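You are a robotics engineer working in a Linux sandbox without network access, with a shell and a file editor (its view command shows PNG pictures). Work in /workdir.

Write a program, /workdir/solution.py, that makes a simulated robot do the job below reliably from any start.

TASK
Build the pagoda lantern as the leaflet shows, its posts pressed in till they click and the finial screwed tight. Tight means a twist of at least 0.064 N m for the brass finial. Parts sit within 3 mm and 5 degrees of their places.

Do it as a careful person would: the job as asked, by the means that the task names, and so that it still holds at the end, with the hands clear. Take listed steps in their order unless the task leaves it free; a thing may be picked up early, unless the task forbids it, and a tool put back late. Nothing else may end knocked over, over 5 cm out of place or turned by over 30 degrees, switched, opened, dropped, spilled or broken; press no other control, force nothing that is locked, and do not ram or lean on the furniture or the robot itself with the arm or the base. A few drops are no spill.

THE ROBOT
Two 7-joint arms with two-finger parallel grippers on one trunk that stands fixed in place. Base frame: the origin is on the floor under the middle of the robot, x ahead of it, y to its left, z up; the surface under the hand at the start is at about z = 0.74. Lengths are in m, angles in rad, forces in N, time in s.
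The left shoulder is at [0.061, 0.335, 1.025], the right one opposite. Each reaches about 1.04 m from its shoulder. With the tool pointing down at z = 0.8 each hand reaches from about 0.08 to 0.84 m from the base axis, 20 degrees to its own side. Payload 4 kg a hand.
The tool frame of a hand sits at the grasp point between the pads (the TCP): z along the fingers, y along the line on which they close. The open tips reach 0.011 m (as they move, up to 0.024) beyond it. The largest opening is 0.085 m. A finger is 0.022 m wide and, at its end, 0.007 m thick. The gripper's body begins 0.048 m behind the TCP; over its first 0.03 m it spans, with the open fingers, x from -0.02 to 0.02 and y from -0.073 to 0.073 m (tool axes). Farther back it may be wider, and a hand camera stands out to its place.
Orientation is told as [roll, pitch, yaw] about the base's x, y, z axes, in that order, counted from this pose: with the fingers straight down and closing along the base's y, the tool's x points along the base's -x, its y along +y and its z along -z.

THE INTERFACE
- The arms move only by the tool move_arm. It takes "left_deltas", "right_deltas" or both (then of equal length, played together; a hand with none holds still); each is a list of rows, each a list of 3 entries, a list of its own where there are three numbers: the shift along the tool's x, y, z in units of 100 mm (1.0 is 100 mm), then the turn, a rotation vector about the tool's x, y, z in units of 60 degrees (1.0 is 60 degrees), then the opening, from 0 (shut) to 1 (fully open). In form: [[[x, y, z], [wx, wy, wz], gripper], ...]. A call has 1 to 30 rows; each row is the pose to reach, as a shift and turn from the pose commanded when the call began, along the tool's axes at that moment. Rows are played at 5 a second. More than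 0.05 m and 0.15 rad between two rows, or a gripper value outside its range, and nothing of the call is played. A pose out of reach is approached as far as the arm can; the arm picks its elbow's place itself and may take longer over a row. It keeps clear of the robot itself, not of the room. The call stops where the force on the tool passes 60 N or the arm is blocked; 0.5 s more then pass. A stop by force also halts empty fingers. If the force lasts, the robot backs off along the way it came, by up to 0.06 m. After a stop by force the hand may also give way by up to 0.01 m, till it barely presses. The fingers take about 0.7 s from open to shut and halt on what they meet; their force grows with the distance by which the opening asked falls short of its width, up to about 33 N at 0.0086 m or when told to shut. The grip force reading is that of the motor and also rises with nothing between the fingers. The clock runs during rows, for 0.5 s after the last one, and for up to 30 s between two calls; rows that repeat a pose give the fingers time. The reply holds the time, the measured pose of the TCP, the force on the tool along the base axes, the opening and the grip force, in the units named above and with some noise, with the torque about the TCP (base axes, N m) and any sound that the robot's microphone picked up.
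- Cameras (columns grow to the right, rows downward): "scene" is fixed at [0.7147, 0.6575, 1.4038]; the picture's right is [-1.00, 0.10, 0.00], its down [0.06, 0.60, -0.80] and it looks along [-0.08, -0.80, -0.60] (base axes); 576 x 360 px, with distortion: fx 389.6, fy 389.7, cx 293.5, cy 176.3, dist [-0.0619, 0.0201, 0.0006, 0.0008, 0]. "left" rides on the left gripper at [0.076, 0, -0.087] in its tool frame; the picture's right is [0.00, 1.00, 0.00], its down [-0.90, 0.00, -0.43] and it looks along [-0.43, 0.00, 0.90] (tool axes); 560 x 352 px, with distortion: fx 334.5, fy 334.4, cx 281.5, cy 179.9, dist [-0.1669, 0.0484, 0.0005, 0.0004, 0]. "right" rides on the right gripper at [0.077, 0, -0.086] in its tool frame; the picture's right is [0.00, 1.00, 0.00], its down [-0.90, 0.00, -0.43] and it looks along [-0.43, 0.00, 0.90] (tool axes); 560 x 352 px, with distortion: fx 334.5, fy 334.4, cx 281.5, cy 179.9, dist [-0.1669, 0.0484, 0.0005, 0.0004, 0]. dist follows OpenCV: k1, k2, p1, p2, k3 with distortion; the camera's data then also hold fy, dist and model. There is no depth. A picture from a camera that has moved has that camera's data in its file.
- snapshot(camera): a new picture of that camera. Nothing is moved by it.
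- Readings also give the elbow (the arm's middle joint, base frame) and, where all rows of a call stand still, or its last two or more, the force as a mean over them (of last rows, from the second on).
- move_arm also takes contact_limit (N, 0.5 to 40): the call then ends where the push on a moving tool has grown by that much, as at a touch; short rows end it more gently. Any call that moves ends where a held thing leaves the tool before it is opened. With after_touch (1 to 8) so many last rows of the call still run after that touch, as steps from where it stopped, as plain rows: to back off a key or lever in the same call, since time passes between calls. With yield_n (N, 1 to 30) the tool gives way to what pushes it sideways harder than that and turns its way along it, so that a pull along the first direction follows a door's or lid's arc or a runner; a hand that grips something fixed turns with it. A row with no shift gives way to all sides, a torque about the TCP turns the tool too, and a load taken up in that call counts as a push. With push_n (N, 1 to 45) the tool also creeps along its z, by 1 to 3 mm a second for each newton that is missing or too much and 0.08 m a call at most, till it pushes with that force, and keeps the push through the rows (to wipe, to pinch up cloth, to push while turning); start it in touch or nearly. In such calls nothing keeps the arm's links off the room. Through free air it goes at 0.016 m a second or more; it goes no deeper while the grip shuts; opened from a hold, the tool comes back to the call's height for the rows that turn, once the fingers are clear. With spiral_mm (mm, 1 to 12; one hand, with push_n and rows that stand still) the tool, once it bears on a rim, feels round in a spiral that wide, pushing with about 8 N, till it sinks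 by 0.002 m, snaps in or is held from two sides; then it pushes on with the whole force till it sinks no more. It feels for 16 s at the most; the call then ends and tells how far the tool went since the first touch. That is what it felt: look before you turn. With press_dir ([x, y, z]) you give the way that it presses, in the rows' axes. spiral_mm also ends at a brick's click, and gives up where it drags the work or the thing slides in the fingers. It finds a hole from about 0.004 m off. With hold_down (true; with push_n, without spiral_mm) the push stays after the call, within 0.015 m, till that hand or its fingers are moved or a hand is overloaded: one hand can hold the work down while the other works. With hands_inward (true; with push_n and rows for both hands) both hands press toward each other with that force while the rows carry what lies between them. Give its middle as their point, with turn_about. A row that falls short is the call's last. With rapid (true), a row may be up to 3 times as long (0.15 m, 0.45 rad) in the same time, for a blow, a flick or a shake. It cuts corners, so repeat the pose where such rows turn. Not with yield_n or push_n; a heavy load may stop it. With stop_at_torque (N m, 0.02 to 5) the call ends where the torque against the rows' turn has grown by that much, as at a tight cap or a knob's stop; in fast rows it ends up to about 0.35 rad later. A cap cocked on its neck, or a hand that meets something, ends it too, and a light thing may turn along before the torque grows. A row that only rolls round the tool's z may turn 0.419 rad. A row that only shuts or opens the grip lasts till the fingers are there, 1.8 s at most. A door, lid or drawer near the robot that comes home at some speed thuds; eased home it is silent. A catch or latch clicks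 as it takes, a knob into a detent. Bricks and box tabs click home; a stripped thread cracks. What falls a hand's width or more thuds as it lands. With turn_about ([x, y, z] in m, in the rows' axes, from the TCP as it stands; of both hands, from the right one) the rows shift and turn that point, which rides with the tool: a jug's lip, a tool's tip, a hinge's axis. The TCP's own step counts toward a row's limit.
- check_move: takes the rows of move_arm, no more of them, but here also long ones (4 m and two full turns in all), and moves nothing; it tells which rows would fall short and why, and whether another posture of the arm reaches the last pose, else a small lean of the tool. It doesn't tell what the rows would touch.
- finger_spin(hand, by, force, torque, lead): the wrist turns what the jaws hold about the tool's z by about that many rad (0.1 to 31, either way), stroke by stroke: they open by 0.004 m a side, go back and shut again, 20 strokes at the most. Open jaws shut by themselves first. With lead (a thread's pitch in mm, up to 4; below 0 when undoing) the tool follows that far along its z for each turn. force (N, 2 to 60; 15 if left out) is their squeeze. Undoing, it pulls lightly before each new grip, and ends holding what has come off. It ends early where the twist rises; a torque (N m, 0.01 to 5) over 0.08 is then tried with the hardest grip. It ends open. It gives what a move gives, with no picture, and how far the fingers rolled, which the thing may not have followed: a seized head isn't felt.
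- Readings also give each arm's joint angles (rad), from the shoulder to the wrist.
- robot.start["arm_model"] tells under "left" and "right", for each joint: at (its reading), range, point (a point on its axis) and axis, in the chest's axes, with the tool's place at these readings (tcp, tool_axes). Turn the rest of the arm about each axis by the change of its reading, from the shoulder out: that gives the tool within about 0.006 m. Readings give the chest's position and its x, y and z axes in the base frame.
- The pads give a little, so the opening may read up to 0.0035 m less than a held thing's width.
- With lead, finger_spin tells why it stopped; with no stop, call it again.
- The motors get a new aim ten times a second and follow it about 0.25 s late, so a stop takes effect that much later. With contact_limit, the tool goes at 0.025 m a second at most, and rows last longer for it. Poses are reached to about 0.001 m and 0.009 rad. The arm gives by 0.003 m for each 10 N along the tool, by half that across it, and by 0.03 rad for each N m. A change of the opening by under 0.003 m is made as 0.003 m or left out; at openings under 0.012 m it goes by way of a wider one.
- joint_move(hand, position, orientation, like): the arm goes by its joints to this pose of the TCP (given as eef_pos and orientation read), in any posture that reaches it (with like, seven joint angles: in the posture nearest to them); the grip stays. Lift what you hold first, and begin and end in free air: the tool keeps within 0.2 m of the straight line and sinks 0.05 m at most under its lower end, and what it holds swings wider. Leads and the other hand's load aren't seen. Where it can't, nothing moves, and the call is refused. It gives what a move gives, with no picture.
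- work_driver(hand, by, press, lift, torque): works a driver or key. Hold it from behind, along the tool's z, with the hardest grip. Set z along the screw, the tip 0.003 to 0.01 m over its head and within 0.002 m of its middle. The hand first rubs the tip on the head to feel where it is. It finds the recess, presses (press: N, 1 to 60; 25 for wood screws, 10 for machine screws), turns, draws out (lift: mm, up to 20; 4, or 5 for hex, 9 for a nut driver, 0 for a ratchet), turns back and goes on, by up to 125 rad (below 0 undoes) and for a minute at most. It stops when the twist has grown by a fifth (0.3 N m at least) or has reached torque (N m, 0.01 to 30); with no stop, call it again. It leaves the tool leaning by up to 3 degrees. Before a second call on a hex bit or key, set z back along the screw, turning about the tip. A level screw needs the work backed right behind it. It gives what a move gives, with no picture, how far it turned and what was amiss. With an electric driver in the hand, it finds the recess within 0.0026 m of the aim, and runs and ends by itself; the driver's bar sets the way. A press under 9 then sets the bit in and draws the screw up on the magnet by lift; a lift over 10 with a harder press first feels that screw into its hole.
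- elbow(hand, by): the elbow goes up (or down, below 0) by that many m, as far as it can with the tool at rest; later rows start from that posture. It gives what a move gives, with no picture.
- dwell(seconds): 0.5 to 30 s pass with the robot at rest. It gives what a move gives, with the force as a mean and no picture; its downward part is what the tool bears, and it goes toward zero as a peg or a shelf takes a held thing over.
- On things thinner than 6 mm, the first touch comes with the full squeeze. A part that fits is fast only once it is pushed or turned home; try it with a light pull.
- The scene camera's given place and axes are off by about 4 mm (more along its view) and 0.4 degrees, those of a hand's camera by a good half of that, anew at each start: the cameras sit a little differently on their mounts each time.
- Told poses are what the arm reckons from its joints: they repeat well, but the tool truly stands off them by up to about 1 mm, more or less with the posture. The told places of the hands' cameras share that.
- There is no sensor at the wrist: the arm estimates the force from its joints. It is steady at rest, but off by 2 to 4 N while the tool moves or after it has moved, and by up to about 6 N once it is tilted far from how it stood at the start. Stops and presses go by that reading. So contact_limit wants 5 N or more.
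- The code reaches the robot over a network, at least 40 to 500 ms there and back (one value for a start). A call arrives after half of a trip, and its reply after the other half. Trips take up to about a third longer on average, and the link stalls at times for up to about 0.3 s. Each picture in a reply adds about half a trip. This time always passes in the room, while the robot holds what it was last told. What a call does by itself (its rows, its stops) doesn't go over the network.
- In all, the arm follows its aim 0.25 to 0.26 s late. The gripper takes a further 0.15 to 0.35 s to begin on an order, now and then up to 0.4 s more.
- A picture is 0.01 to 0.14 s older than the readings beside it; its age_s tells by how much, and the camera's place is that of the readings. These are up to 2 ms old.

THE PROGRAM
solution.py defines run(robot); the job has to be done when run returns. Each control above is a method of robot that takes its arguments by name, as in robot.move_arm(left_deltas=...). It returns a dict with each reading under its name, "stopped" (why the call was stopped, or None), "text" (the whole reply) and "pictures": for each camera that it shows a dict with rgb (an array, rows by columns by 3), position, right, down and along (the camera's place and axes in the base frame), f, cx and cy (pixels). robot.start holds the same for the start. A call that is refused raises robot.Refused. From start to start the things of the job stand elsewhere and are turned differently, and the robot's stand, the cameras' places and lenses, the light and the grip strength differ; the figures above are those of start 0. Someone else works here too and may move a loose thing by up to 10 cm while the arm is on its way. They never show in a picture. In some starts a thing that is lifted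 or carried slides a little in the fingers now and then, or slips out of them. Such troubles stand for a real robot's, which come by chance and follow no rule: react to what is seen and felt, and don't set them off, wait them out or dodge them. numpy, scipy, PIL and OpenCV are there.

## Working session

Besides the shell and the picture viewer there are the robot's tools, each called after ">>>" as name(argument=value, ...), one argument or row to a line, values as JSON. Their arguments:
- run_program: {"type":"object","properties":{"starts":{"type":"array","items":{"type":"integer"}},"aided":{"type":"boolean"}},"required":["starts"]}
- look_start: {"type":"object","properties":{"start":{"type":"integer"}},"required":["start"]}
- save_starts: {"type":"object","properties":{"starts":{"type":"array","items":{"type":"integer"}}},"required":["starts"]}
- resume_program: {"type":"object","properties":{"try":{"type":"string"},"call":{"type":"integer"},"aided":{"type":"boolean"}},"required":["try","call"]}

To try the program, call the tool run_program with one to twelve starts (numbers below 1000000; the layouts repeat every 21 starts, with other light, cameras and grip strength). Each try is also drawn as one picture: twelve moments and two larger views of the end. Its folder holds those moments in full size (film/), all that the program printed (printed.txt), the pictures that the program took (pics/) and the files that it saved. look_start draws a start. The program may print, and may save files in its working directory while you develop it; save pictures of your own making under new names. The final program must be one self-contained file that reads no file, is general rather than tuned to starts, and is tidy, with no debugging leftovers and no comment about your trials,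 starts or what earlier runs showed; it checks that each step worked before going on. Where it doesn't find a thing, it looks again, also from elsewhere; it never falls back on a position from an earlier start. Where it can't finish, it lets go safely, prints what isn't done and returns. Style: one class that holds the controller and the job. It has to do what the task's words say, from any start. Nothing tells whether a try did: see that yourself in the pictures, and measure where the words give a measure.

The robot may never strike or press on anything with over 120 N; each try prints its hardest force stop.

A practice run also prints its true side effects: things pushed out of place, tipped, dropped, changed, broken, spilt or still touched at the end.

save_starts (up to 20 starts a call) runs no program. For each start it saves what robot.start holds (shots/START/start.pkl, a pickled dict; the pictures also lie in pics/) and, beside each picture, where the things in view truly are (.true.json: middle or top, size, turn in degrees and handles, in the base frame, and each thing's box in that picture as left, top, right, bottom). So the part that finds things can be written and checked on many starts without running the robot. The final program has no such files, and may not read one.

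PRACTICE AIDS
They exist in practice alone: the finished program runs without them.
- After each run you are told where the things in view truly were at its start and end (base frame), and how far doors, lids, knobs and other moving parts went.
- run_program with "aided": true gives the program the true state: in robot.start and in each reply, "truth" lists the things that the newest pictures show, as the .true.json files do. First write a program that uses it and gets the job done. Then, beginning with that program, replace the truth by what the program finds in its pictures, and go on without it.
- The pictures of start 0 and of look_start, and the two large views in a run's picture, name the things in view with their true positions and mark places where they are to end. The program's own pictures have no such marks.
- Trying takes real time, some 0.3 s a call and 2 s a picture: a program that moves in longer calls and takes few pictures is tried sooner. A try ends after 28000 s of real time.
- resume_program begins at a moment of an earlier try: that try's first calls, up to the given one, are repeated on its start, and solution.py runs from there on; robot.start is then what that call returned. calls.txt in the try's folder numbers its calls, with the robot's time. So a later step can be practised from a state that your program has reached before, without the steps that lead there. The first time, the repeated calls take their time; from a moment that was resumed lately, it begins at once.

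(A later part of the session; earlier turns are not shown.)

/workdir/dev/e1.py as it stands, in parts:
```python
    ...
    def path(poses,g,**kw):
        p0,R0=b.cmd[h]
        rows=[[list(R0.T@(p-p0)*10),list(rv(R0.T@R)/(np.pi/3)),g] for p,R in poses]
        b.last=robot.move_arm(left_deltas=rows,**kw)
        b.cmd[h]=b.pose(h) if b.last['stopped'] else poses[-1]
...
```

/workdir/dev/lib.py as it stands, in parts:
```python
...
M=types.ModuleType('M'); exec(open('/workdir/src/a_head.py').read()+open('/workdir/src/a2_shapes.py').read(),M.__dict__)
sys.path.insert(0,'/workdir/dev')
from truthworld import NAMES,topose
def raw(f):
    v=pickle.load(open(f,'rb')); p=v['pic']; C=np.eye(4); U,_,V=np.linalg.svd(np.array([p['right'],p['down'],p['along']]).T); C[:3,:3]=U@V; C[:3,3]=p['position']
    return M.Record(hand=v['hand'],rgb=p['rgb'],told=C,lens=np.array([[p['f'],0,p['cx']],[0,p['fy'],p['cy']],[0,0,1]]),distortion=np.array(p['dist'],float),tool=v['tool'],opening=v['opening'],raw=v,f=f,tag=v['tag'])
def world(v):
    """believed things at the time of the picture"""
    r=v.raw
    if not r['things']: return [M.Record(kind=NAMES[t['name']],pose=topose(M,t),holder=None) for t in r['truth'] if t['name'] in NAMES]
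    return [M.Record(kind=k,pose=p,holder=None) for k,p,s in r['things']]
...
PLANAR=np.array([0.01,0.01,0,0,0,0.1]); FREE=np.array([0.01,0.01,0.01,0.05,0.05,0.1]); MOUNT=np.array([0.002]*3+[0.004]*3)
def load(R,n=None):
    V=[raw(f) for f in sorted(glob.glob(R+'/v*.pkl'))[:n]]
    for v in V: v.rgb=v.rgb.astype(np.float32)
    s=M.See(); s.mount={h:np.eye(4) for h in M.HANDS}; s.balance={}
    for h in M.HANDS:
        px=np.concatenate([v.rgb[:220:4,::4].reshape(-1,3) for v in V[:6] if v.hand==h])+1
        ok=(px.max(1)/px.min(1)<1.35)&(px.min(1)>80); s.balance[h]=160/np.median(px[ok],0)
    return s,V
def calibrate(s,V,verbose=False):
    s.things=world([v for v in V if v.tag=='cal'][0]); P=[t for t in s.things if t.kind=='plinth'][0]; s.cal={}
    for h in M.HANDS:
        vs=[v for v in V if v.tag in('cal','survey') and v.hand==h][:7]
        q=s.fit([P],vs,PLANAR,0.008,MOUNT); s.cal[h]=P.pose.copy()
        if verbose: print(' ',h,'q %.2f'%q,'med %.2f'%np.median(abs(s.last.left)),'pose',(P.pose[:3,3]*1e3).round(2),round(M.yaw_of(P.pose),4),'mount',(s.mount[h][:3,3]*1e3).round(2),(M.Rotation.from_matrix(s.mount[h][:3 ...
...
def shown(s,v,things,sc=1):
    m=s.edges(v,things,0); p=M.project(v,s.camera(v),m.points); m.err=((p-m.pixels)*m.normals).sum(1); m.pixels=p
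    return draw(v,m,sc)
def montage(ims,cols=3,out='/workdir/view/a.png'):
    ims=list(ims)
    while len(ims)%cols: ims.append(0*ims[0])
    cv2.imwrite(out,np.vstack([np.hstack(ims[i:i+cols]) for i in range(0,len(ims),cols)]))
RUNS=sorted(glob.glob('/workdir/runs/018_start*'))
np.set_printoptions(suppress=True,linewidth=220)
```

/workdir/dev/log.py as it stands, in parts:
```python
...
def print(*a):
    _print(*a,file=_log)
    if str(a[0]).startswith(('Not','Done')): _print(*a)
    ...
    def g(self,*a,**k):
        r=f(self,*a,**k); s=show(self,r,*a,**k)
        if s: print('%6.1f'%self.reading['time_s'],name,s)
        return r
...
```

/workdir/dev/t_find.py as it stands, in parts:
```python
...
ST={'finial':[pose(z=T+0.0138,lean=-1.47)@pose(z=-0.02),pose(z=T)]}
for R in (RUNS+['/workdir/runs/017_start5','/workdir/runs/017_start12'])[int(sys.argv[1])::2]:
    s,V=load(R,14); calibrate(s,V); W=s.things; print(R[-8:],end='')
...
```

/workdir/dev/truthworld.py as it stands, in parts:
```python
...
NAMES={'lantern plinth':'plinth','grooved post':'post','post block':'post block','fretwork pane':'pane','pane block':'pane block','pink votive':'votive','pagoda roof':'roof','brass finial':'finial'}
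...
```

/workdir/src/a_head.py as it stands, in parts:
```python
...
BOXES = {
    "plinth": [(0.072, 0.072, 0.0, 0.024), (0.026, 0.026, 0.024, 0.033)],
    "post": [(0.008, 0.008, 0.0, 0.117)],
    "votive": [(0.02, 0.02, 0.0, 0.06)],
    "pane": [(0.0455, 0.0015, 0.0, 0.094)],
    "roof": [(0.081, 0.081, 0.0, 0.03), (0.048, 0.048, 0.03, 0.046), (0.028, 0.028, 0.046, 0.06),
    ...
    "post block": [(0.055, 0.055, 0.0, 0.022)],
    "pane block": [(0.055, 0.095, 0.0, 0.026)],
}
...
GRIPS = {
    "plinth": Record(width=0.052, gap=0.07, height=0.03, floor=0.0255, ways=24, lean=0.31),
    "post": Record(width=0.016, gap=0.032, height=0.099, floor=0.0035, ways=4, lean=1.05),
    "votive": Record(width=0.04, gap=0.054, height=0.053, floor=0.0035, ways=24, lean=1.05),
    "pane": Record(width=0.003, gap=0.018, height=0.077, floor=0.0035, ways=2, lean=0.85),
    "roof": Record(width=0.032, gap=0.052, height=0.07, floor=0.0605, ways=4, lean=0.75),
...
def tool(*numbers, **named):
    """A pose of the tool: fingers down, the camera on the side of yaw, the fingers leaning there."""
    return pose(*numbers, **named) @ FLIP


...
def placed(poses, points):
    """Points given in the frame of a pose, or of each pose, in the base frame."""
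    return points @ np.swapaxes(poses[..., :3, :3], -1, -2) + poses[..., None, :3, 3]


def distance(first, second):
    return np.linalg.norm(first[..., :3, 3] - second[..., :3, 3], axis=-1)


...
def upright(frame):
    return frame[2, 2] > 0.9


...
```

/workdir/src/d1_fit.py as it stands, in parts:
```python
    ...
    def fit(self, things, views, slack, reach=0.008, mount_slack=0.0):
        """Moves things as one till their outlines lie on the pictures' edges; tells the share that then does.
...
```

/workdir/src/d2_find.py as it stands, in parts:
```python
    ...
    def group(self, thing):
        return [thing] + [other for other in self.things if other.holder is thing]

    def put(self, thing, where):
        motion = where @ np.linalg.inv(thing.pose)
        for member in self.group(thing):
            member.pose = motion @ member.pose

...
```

View /workdir/view/a.png

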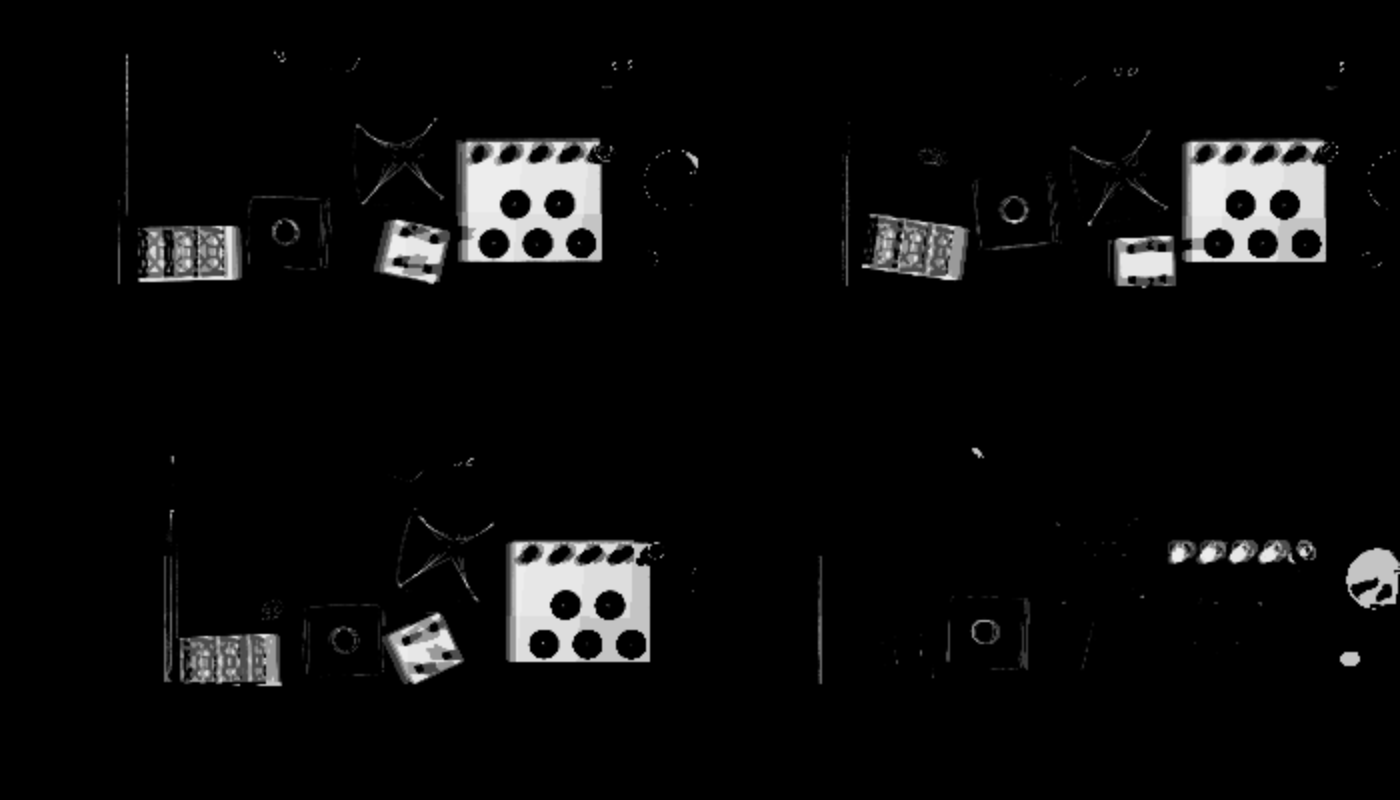

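```bash
cd /workdir; export OMP_NUM_THREADS=1 OPENBLAS_NUM_THREADS=1; cat > /tmp/t.py <<'EOF'
import sys; sys.path.insert(0,'/workdir/dev')
from lib import *
pose=M.pose; T=M.TABLE
rng=np.random.default_rng(0)
for R in ('018_start6','018_start7','018_start1','017_start12'):
    s,V=load('/workdir/runs/'+R,14); calibrate(s,V); W=s.things
    for t in W:
        if t.kind in('post','pane'): t.holder=[b for b in W if b.kind==t.kind+' block'][0]
    t=[t for t in W if t.kind=='pane block'][0]; true=t.pose.copy(); print(R)
    for reach in (0.008,0.016,0.024):
        o=[]
        for d in (0.008,0.012,0.016,0.022):
            s.put(t,true@pose(0.002,-d,0,0.04)); q=s.fit(s.group(t),V[:6],PLANAR,reach); o.append('%.2f %.0f'%(q,1e3*M.distance(t.pose,true)))
        print('  ',reach,o)
EOF
python3 /tmp/t.py
```

```text
018_start6
   0.008 ['0.85 1', '0.37 11', '0.34 18', '0.33 18']
   0.016 ['0.85 1', '0.85 1', '0.85 1', '0.33 18']
   0.024 ['0.85 1', '0.85 1', '0.85 1', '0.85 1']
018_start7
   0.008 ['0.83 1', '0.37 7', '0.30 19', '0.29 20']
   0.016 ['0.83 1', '0.83 1', '0.83 1', '0.30 19']
   0.024 ['0.83 1', '0.83 1', '0.83 1', '0.83 1']
018_start1
   0.008 ['0.90 1', '0.32 14', '0.32 14', '0.28 21']
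   0.016 ['0.90 1', '0.90 1', '0.32 14', '0.29 21']
   0.024 ['0.90 1', '0.90 1', '0.90 1', '0.90 1']
017_start12
   0.008 ['0.88 1', '0.31 13', '0.31 16', '0.30 22']
   0.016 ['0.88 1', '0.88 1', '0.87 1', '0.30 22']
   0.024 ['0.87 1', '0.87 1', '0.87 1', '0.87 1']
```

```bash
cd /workdir; export OMP_NUM_THREADS=1 OPENBLAS_NUM_THREADS=1; cat >> dev/lib.py <<'EOF'
def world2(s,v):
    r=v.raw; W=world(v); by={t.kind:t for t in W}; held=None
    if r['held']:
        P=v.tool@np.linalg.inv(r['held'][1]); c=[t for t in W if t.kind==r['held'][0] and not any(t.pose is p and q is not None for k,p,q in r['things'])]
        held=s.heldprev if v.tag!='gripped' and 0 else None
        if v.tag=='gripped': s.hi=min(range(len(W)),key=lambda i:M.distance(W[i].pose,P)+(W[i].kind!=r['held'][0]))
        held=W[s.hi]; held.pose=P
    for t,(k,p,q) in zip(W,r['things']):
        if t is held: continue
        if q is not None: t.holder=by['plinth']
        elif k in('post','pane'): t.holder=by[k+' block']
    s.things=W; return by,held
def truth_err(v,t):
    c=M.placed(t.pose,np.array([[0,0,M.BOXES[t.kind][-1][3]/2]]))[0]
    ts=[np.array(x['centre']) for x in v.raw['truth'] if NAMES.get(x['name'])==t.kind]
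    return (c-min(ts,key=lambda x:np.linalg.norm(x-c)))*1e3 if ts else np.full(3,np.nan)
EOF
cat > dev/t_loc.py <<'EOF'
from lib import *
import collections
pose=M.pose; T=M.TABLE; rng=np.random.default_rng(0); S=collections.defaultdict(list)
def jog(s,t,a=0.003,b=0.03): s.put(t,pose(*rng.uniform(-a,a,2))@t.pose@(pose(yaw=rng.uniform(-b,b)) if M.upright(t.pose) else pose()))
def n(s): return sum(len(m.found) for m in s.last.marks)
for R in RUNS[int(sys.argv[1])::2]:
    s,V=load(R); calibrate(s,V)
    for v in V[14:]:
        if v.tag=='survey': continue
        by,held=world2(s,v)
        if v.tag=='':
            t=min([t for t in s.things if t.kind in M.GRIPS and t.holder is not by['plinth']],key=lambda t:np.linalg.norm(M.placed(t.pose,np.array([[0,0,M.GRIPS[t.kind].height+.045]]))[0]-v.tool[:3,3]))
            root=t.holder or t; jog(s,root); q=s.fit(s.group(root),[v],PLANAR,0.008); S['pre '+root.kind].append((q,n(s),*truth_err(v,root)))
            if t.holder: q=s.fit([t],[v],np.array([.001,.001,0,0,0,.03]),0.002); S['pre '+t.kind].append((q,n(s),*truth_err(v,t)))
            if q<0.55: print(R[-7:],v.f[-8:],t.kind,round(q,2))
        if v.tag in('above','lined') and held.kind!='roof' and (held.kind!='finial' or 'roof' in [t.kind for t in s.group(by['plinth'])]):
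            p=by['plinth']; jog(s,p); q=s.fit(s.group(p),[v],PLANAR,0.008); S[v.tag+' '+held.kind].append((q,n(s),*truth_err(v,p if held.kind!='finial' else by['roof'])))
            if q<0.55: print(R[-7:],v.f[-8:],v.tag,held.kind,round(q,2))
        if held and v.tag in('gripped','above','lined'):
            held.pose=pose(*rng.uniform(-.001,.001,2))@held.pose
            q=s.fit([held],[v],np.array([.002,.002,.004,.02,.02,.02]),0.005); S['hand '+held.kind+' '+v.tag].append((q,n(s),*truth_err(v,held)))
pickle.dump(dict(S),open('/tmp/S%s.pkl'%sys.argv[1],'wb'))
EOF
cat > dev/t_loc2.py <<'EOF'
import pickle,numpy as np
A,B=[pickle.load(open('/tmp/S%d.pkl'%i,'rb')) for i in (0,1)]
for k in sorted(set(A)|set(B)):
    a=np.array(A.get(k,[])+B.get(k,[])); e=np.hypot(a[:,2],a[:,3])
    print('%-22s %3d q'%(k,len(a)),np.percentile(a[:,0],[0,10,50]).round(2),'n',np.percentile(a[:,1],[0,50]).round(),'xy',np.nanpercentile(e,[50,90,100]).round(1),'z',np.nanpercentile(abs(a[:,4]),[50,90,100]).round(1))
EOF
(timeout 560 python3 dev/t_loc.py 0 > /tmp/g1.txt 2>&1 &  timeout 560 python3 dev/t_loc.py 1 > /tmp/g2.txt 2>&1; wait); cat /tmp/g1.txt /tmp/g2.txt; python3 dev/t_loc2.py
```

```text
start10 v044.pkl votive 0.0
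_start2 v042.pkl lined votive 0.53
_start2 v071.pkl lined finial 0.0
_start6 v027.pkl lined post 0.5
_start6 v041.pkl above votive 0.46
_start6 v042.pkl lined votive 0.48
start11 v061.pkl roof 0.01
start11 v065.pkl roof 0.03
start11 v066.pkl roof 0.02
_start3 v065.pkl roof 0.01
_start3 v070.pkl roof 0.02
_start3 v083.pkl finial 0.0
_start3 v084.pkl finial 0.0
_start3 v086.pkl finial 0.41
_start3 v088.pkl lined finial 0.0
_start3 v090.pkl finial 0.53
_start3 v100.pkl finial 0.0
_start3 v101.pkl finial 0.0
_start9 v067.pkl lined finial 0.0
_start9 v071.pkl lined finial 0.0
above finial             8 q [0.85 0.88 0.92] n [186. 318.] xy [0.8 1.5 1.7] z [0.5 0.5 0.5]
above pane              36 q [0.62 0.67 0.77] n [336. 527.] xy [0.6 1.2 1.4] z [0.5 0.5 0.5]
above post              40 q [0.63 0.75 0.85] n [235. 372.] xy [0.8 1.4 2.2] z [0.5 0.5 0.5]
above votive             9 q [0.46 0.59 0.71] n [493. 547.] xy [0.7 1.  1.2] z [0.5 0.5 0.5]
hand finial above        8 q [0.86 0.91 0.96] n [50. 52.] xy [1.1 1.7 1.9] z [1.7 2.2 2.5]
hand finial gripped     28 q [0.62 0.71 0.84] n [50. 59.] xy [1.3 2.5 3. ] z [0.9 2.2 3.4]
hand finial lined       25 q [0.83 0.87 0.94] n [49. 55.] xy [0.8 1.6 2.4] z [1.4 2.1 2.7]
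hand pane above         36 q [0.54 0.68 0.99] n [35. 80.] xy [1.1 1.9 3.2] z [ 3.8  8.4 10.4]
hand pane gripped       36 q [0.62 0.76 1.  ] n [35. 76.] xy [0.8 1.2 1.6] z [1.6 4.2 5.8]
hand pane lined         36 q [0.39 0.74 0.98] n [37. 80.] xy [1.  1.8 2.6] z [ 3.   6.8 10.1]
hand plinth gripped      1 q [0.88 0.88 0.88] n [477. 477.] xy [0.4 0.4 0.4] z [0.8 0.8 0.8]
hand post above         40 q [0.  0.1 0.2] n [0. 4.] xy [1.2 2.5 3.9] z [0.7 1.6 6. ]
hand post gripped       40 q [0.57 0.76 0.91] n [37. 48.] xy [1.1 1.6 1.9] z [0.9 2.  2.4]
hand post lined         40 q [0.  0.1 0.2] n [0. 5.] xy [1.  1.8 3.5] z [0.8 1.7 4.7]
hand roof above          9 q [0.91 0.92 0.95] n [247. 288.] xy [1.  1.4 1.5] z [0.7 3.2 3.5]
hand roof gripped        9 q [0.91 0.92 0.94] n [251. 289.] xy [1.1 1.7 1.8] z [0.5 3.1 3.2]
hand roof lined          9 q [0.92 0.93 0.95] n [246. 287.] xy [1.  1.8 2. ] z [0.6 3.4 4.2]
hand votive above        9 q [0.81 0.84 0.95] n [74. 98.] xy [0.5 1.3 1.3] z [0.7 1.3 1.5]
hand votive gripped     11 q [0.94 0.95 0.98] n [79. 96.] xy [0.9 1.4 1.6] z [1.  1.5 1.9]
hand votive lined       11 q [0.82 0.84 0.95] n [73. 97.] xy [0.8 1.3 1.3] z [0.8 1.2 1.8]
lined finial            19 q [0.   0.   0.84] n [  0. 303.] xy [ 1.1  2.3 21.5] z [0.5 0.5 0.5]
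lined pane              36 q [0.6  0.67 0.74] n [370. 532.] xy [0.7 1.1 1.3] z [0.5 0.5 0.5]
lined post              40 q [0.5  0.72 0.85] n [231. 382.] xy [1.  1.6 2.1] z [0.5 0.5 0.5]
lined votive            11 q [0.48 0.53 0.68] n [213. 529.] xy [0.8 1.3 6.6] z [0.5 0.5 0.5]
pre finial              33 q [0.   0.08 0.92] n [22. 67.] xy [  1.   78.8 218.7] z [0.2 5.2 6. ]
pre pane                43 q [0.66 0.79 0.89] n [35. 77.] xy [0.9 1.5 1.8] z [0. 0. 0.]
pre pane block          43 q [0.64 0.77 0.88] n [283. 532.] xy [0.7 1.2 1.4] z [0. 0. 0.]
pre plinth              18 q [0.73 0.78 0.84] n [199. 392.] xy [1.  1.1 1.5] z [0.5 0.5 0.5]
pre post                43 q [0.74 0.83 0.96] n [18. 74.] xy [0.7 1.4 1.8] z [0.5 0.5 0.5]
pre post block          43 q [0.75 0.8  0.92] n [208. 349.] xy [0.7 1.4 2. ] z [0. 0. 0.]
pre roof                16 q [0.01 0.02 0.91] n [107. 268.] xy [ 1.1 63.2 69. ] z [0.5 0.5 0.5]
pre votive              12 q [0.   0.84 0.93] n [ 83. 102.] xy [ 0.8  1.3 71.5] z [0.  0.1 1. ]
```

```bash
cd /workdir; export OMP_NUM_THREADS=1 OPENBLAS_NUM_THREADS=1; cat > dev/t_show.py <<'EOF'
from lib import *
ims=[]
for a in sys.argv[1:]:
    R,n,kind=a.split(':'); s,V=load('/workdir/runs/018_start'+R,int(n)); calibrate(s,V)
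    for v in V[14:]: by,held=world2(s,v)
    if kind=='held': g=[held]; q=s.fit(g,[v],np.array([.002,.002,.004,.02,.02,.02]),0.005)
    else: g=s.group(by[kind]); q=s.fit(g,[v],PLANAR,0.008)
    print(a,q,truth_err(v,g[0]).round(1)); ims.append(shown(s,v,g,2)[:,200:920] if 1 else 0)
montage(ims,3)
EOF
python3 dev/t_show.py 6:41:plinth 6:27:plinth 0:57:plinth 0:42:held 0:52:held 0:16:held
```

```text
6:41:plinth 0.4595959595959596 [0.6 0.7 0.5]
6:27:plinth 0.49870801033591733 [1.1 1.8 0.5]
0:57:plinth 0.682092555331992 [1.1 0.6 0.5]
0:42:held 1.0 [0.9 0.4 5.9]
0:52:held 1.0 [-0.6 -1.5  5.2]
0:16:held 0.8695652173913043 [ 1.2  0.4 -0.1]
```

View /workdir/view/a.png

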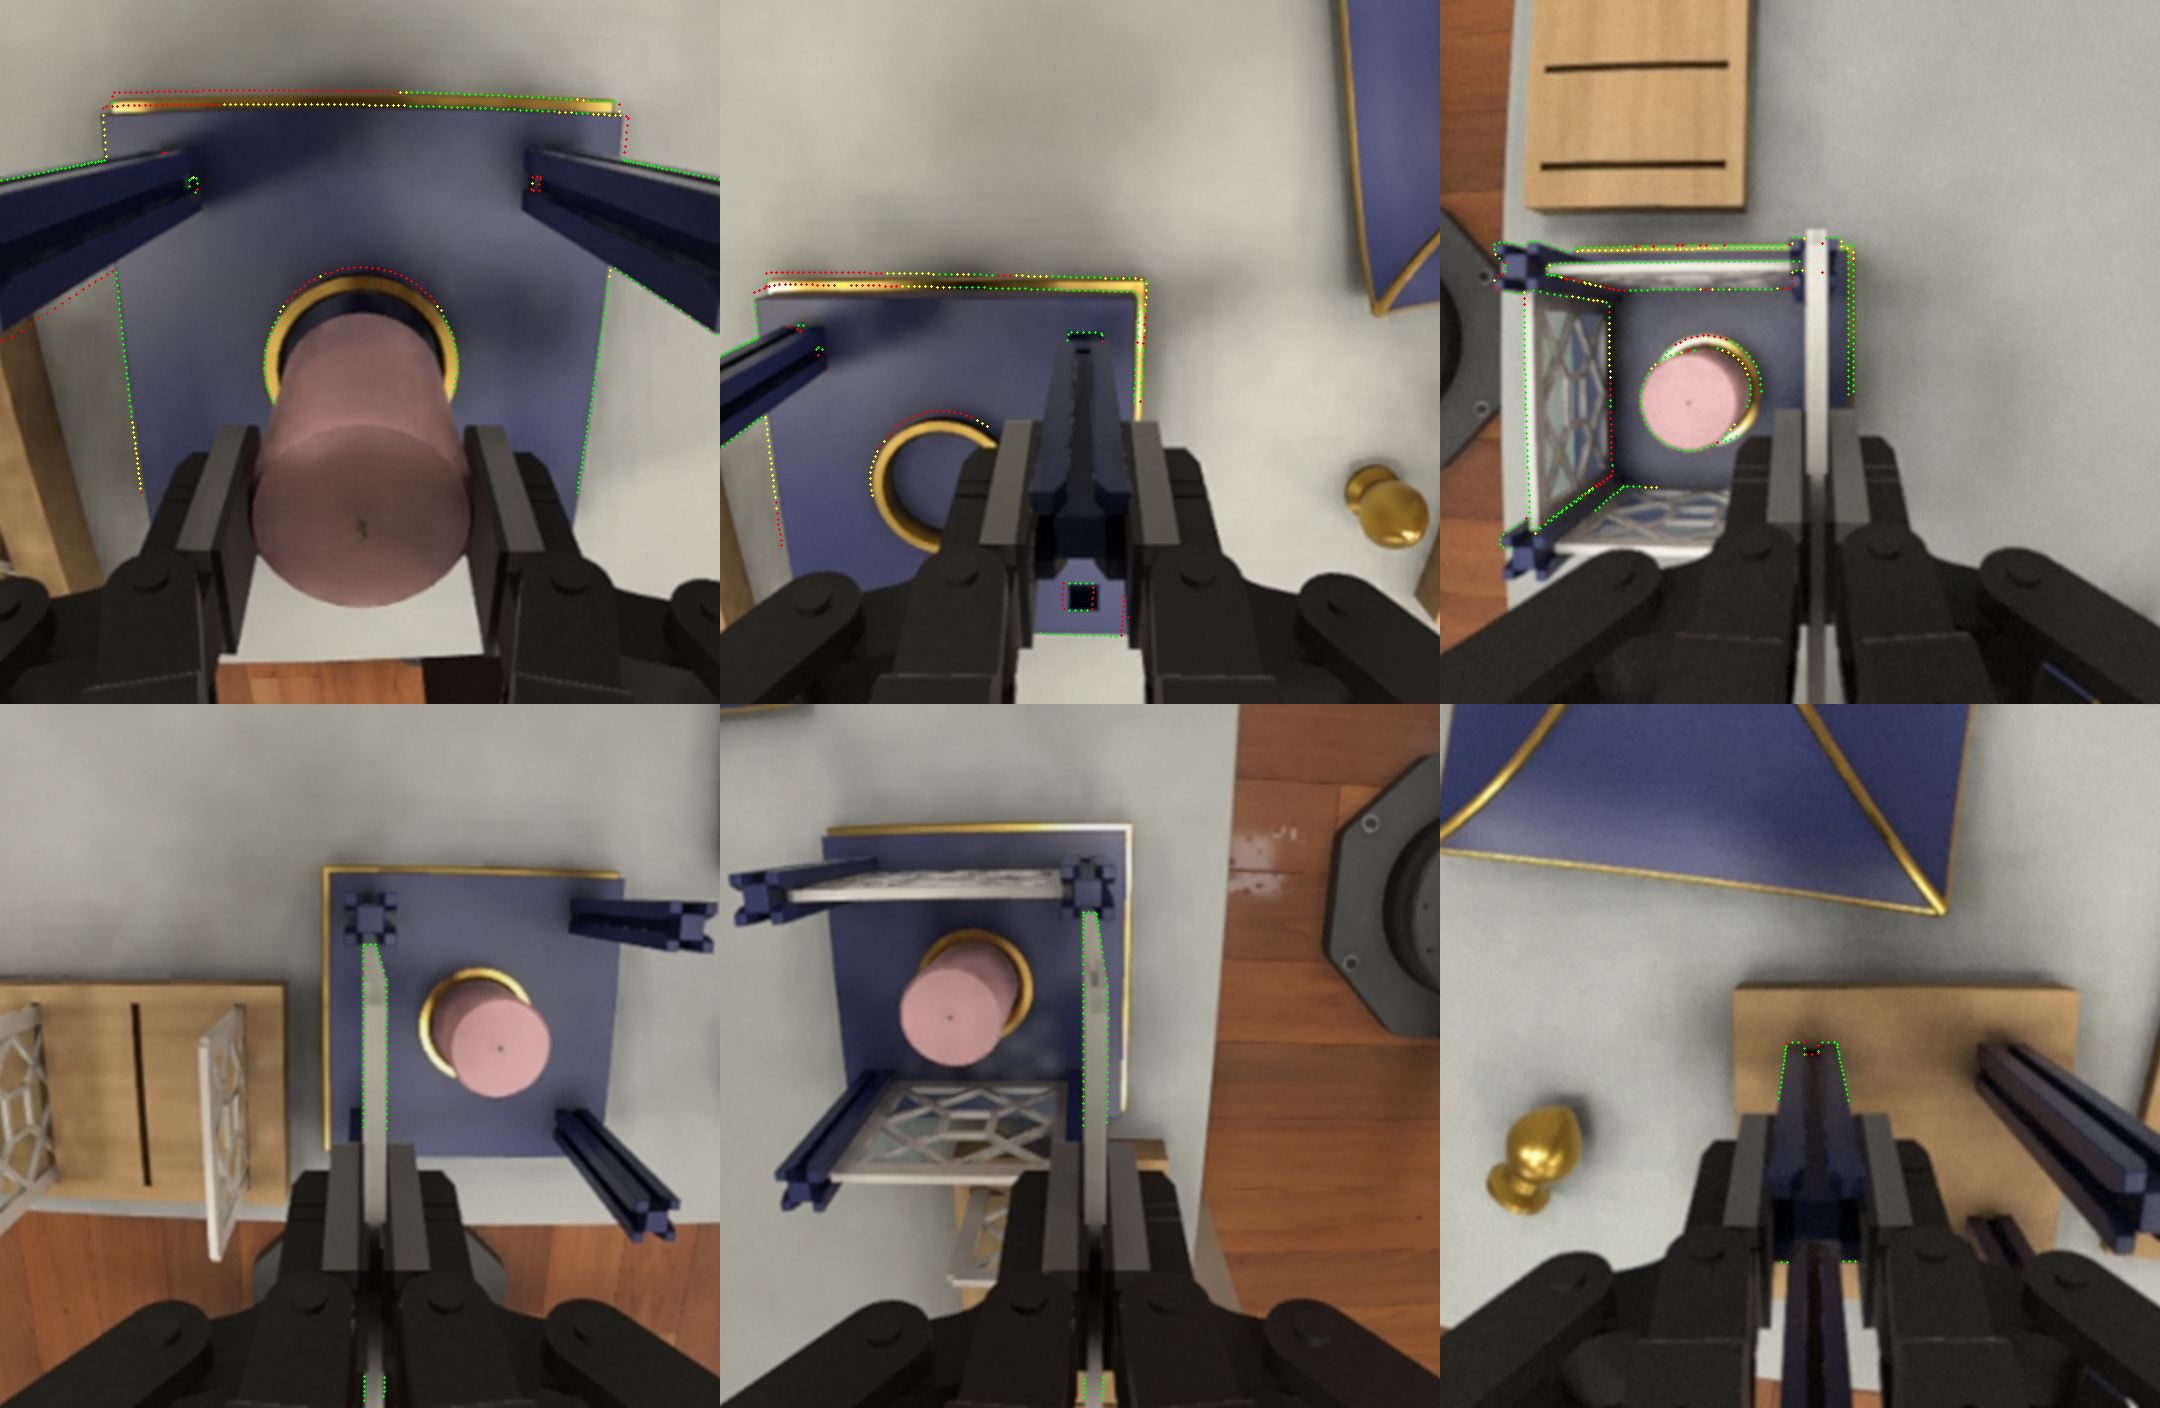

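```bash
cd /workdir; for r in runs/018_start*; do echo -n "${r#runs/018_}: "; grep -E " (take|lower|feel_in|press) " $r/log.txt | awk '{if($2=="take") printf "\n  %s%s:", substr($3,1,3), substr($4,1,1); else printf " %s%s", substr($2,1,1), $4}' | tr -d '\n'; echo; done; grep -h "spiral\|felt\|sank" runs/018_start*/log.txt | cut -c1-260 | sort -k4 | awk 'NR%2==0' | head -14
```

```text
start0:   posr: l9.3 f-1.1  posr: l0.7 p-1.5  posr: l10.5 f0.6 p-1.3  posr: l0.5 p-1.1  votl: l0.8  panl: l0.1  panl: l4.2  panl: l0.2  panr: l0.3  roor: l0.7  finr: l-0.0  finr: l1.4
start1:   finl: l-0.8  posr: l10.7 f0.3  posr: l0.6 p-0.8  posl: l0.0 p-1.0  posr: l9.3 f-0.2 p-0.8  votl: l-0.1  votl: l-0.6  panl: l0.1  panl: l0.0  panl: l0.2  panl: l0.2  roor: l0.9  finl: l-0.2  finl: l0.8
start10:   finl:  posr: l0.7 p-1.0  posr: l0.6 p-0.5  posr: l9.5 f-3.2 p-1.1  posl: l11.3 f9.3 p-106.3
start11:   posr: l9.5 f-2.3 p-1.7  posr: l0.1 p-1.7  posr: l0.7 p-0.9  posl: l0.3 p-0.8  votl: l1.0  panl: l6.9  panl: l101.2 f21.9  panl: l-0.1  panl: l-0.0  roor:  roor: l0.4  finl: l-1.1  finl: l1.0  finr: l0.2
start2:   finr: l-0.1  posr: l9.6 f-1.7 p-0.7  posr: l0.7 p-0.7  posr: l0.0 p-1.0  posl: l10.2 f-1.6 p-1.2  votl: l0.8  panl: l-0.1  panr: l-0.6  panl: l0.2  panl: l-0.1  roor: l0.7  finl: l0.3  finl: l0.6  finl: l0.0
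start3:   finr: l-1.3  posr: l0.3 p-1.3  posr: l1.3 p-1.5  posr: l10.1 f7.2 p-1.2  posr: l9.8 f0.2 p-0.9  votl: l0.1  panl: l0.1  panl: l102.5 f22.3  panl: l19.0  panl: l-0.5  roor:  roor: l0.3  finl:  finr: l2.0  finr: l1.1  finr:
start6:   finr: l-0.8  posl: l9.7 f-1.1  posl: l10.7 f-0.1 p-1.2  posl: l0.3 p-0.3  posr: l1.2 p-1.3  votl: l0.8  panl: l-0.0  panl: l0.4  panl: l-0.3  panl: l-0.2  roor: l0.5  finl: l0.7
start7:   finl: l-0.9  posr: l0.2 p-1.2  posl: l1.1 p-1.0  posr: l9.3 f-1.4  posl: l3.7  votl: l0.7  panl: l101.5 f21.9  panl: l0.5  panl: l0.1  panl: l-0.1  roor: l0.6  finl: l-0.1  finl: l1.0
start8:   plir:  finr: l0.1  posr: l9.7 f0.5 p-1.5  posr: l9.5 f0.4 p-1.0  posr: l0.2 p-1.2  posr: l8.0 f-1.6 p-1.0  votl: l1.0  votr: l1.7  panl: l-0.0  panr: l0.3  panr: l0.4  panr: l7.1  roor: l0.8  finl: l-0.4
start9:   posl: l9.5 f-2.1 p-1.4  posr: l9.3 f-0.1 p-1.2  posr: l0.4 p-1.2  posr: l9.7 f0.4 p-1.1  votl: l0.1  panl: l0.1  panl: l0.2  panl: l0.0  panl: l-0.4  roor: l0.8  finl: l1.0  finl: l1.0  finr: l0.2
 137.5 call move_arm ['the left tool went since the first touch: [0.0012, -0.0002, -0.0016]', 'heard: snap', 'stopped in row 3 (left hand): it sank and bears again, or is held from two sides; the commanded pose is now the measured one']
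 274.6 call move_arm ['the right tool went since the first touch: [-0.0001, 0.0002, -0.0095]', 'stopped in row 3 (right hand): it sank and bears again, or is held from two sides; the commanded pose is now the measured one']
  99.2 call move_arm ['the right tool went since the first touch: [-0.0005, 0.0005, -0.0106]', 'heard: snap', 'stopped in row 3 (right hand): it sank and bears again, or is held from two sides; the commanded pose is now the measured one']
 226.5 call move_arm ['the right tool went since the first touch: [-0.002, -0.0005, -0.0016]', 'heard: snap', 'stopped in row 3 (right hand): it sank and bears again, or is held from two sides; the commanded pose is now the measured one']
 160.7 call move_arm ['the right tool went since the first touch: [0.0001, 0.0001, -0.0096]', 'stopped in row 3 (right hand): it sank and bears again, or is held from two sides; the commanded pose is now the measured one']
 199.5 call move_arm ['the right tool went since the first touch: [0.0011, 0.0017, -0.0092]', 'stopped in row 3 (right hand): it sank and bears again, or is held from two sides; the commanded pose is now the measured one']
```

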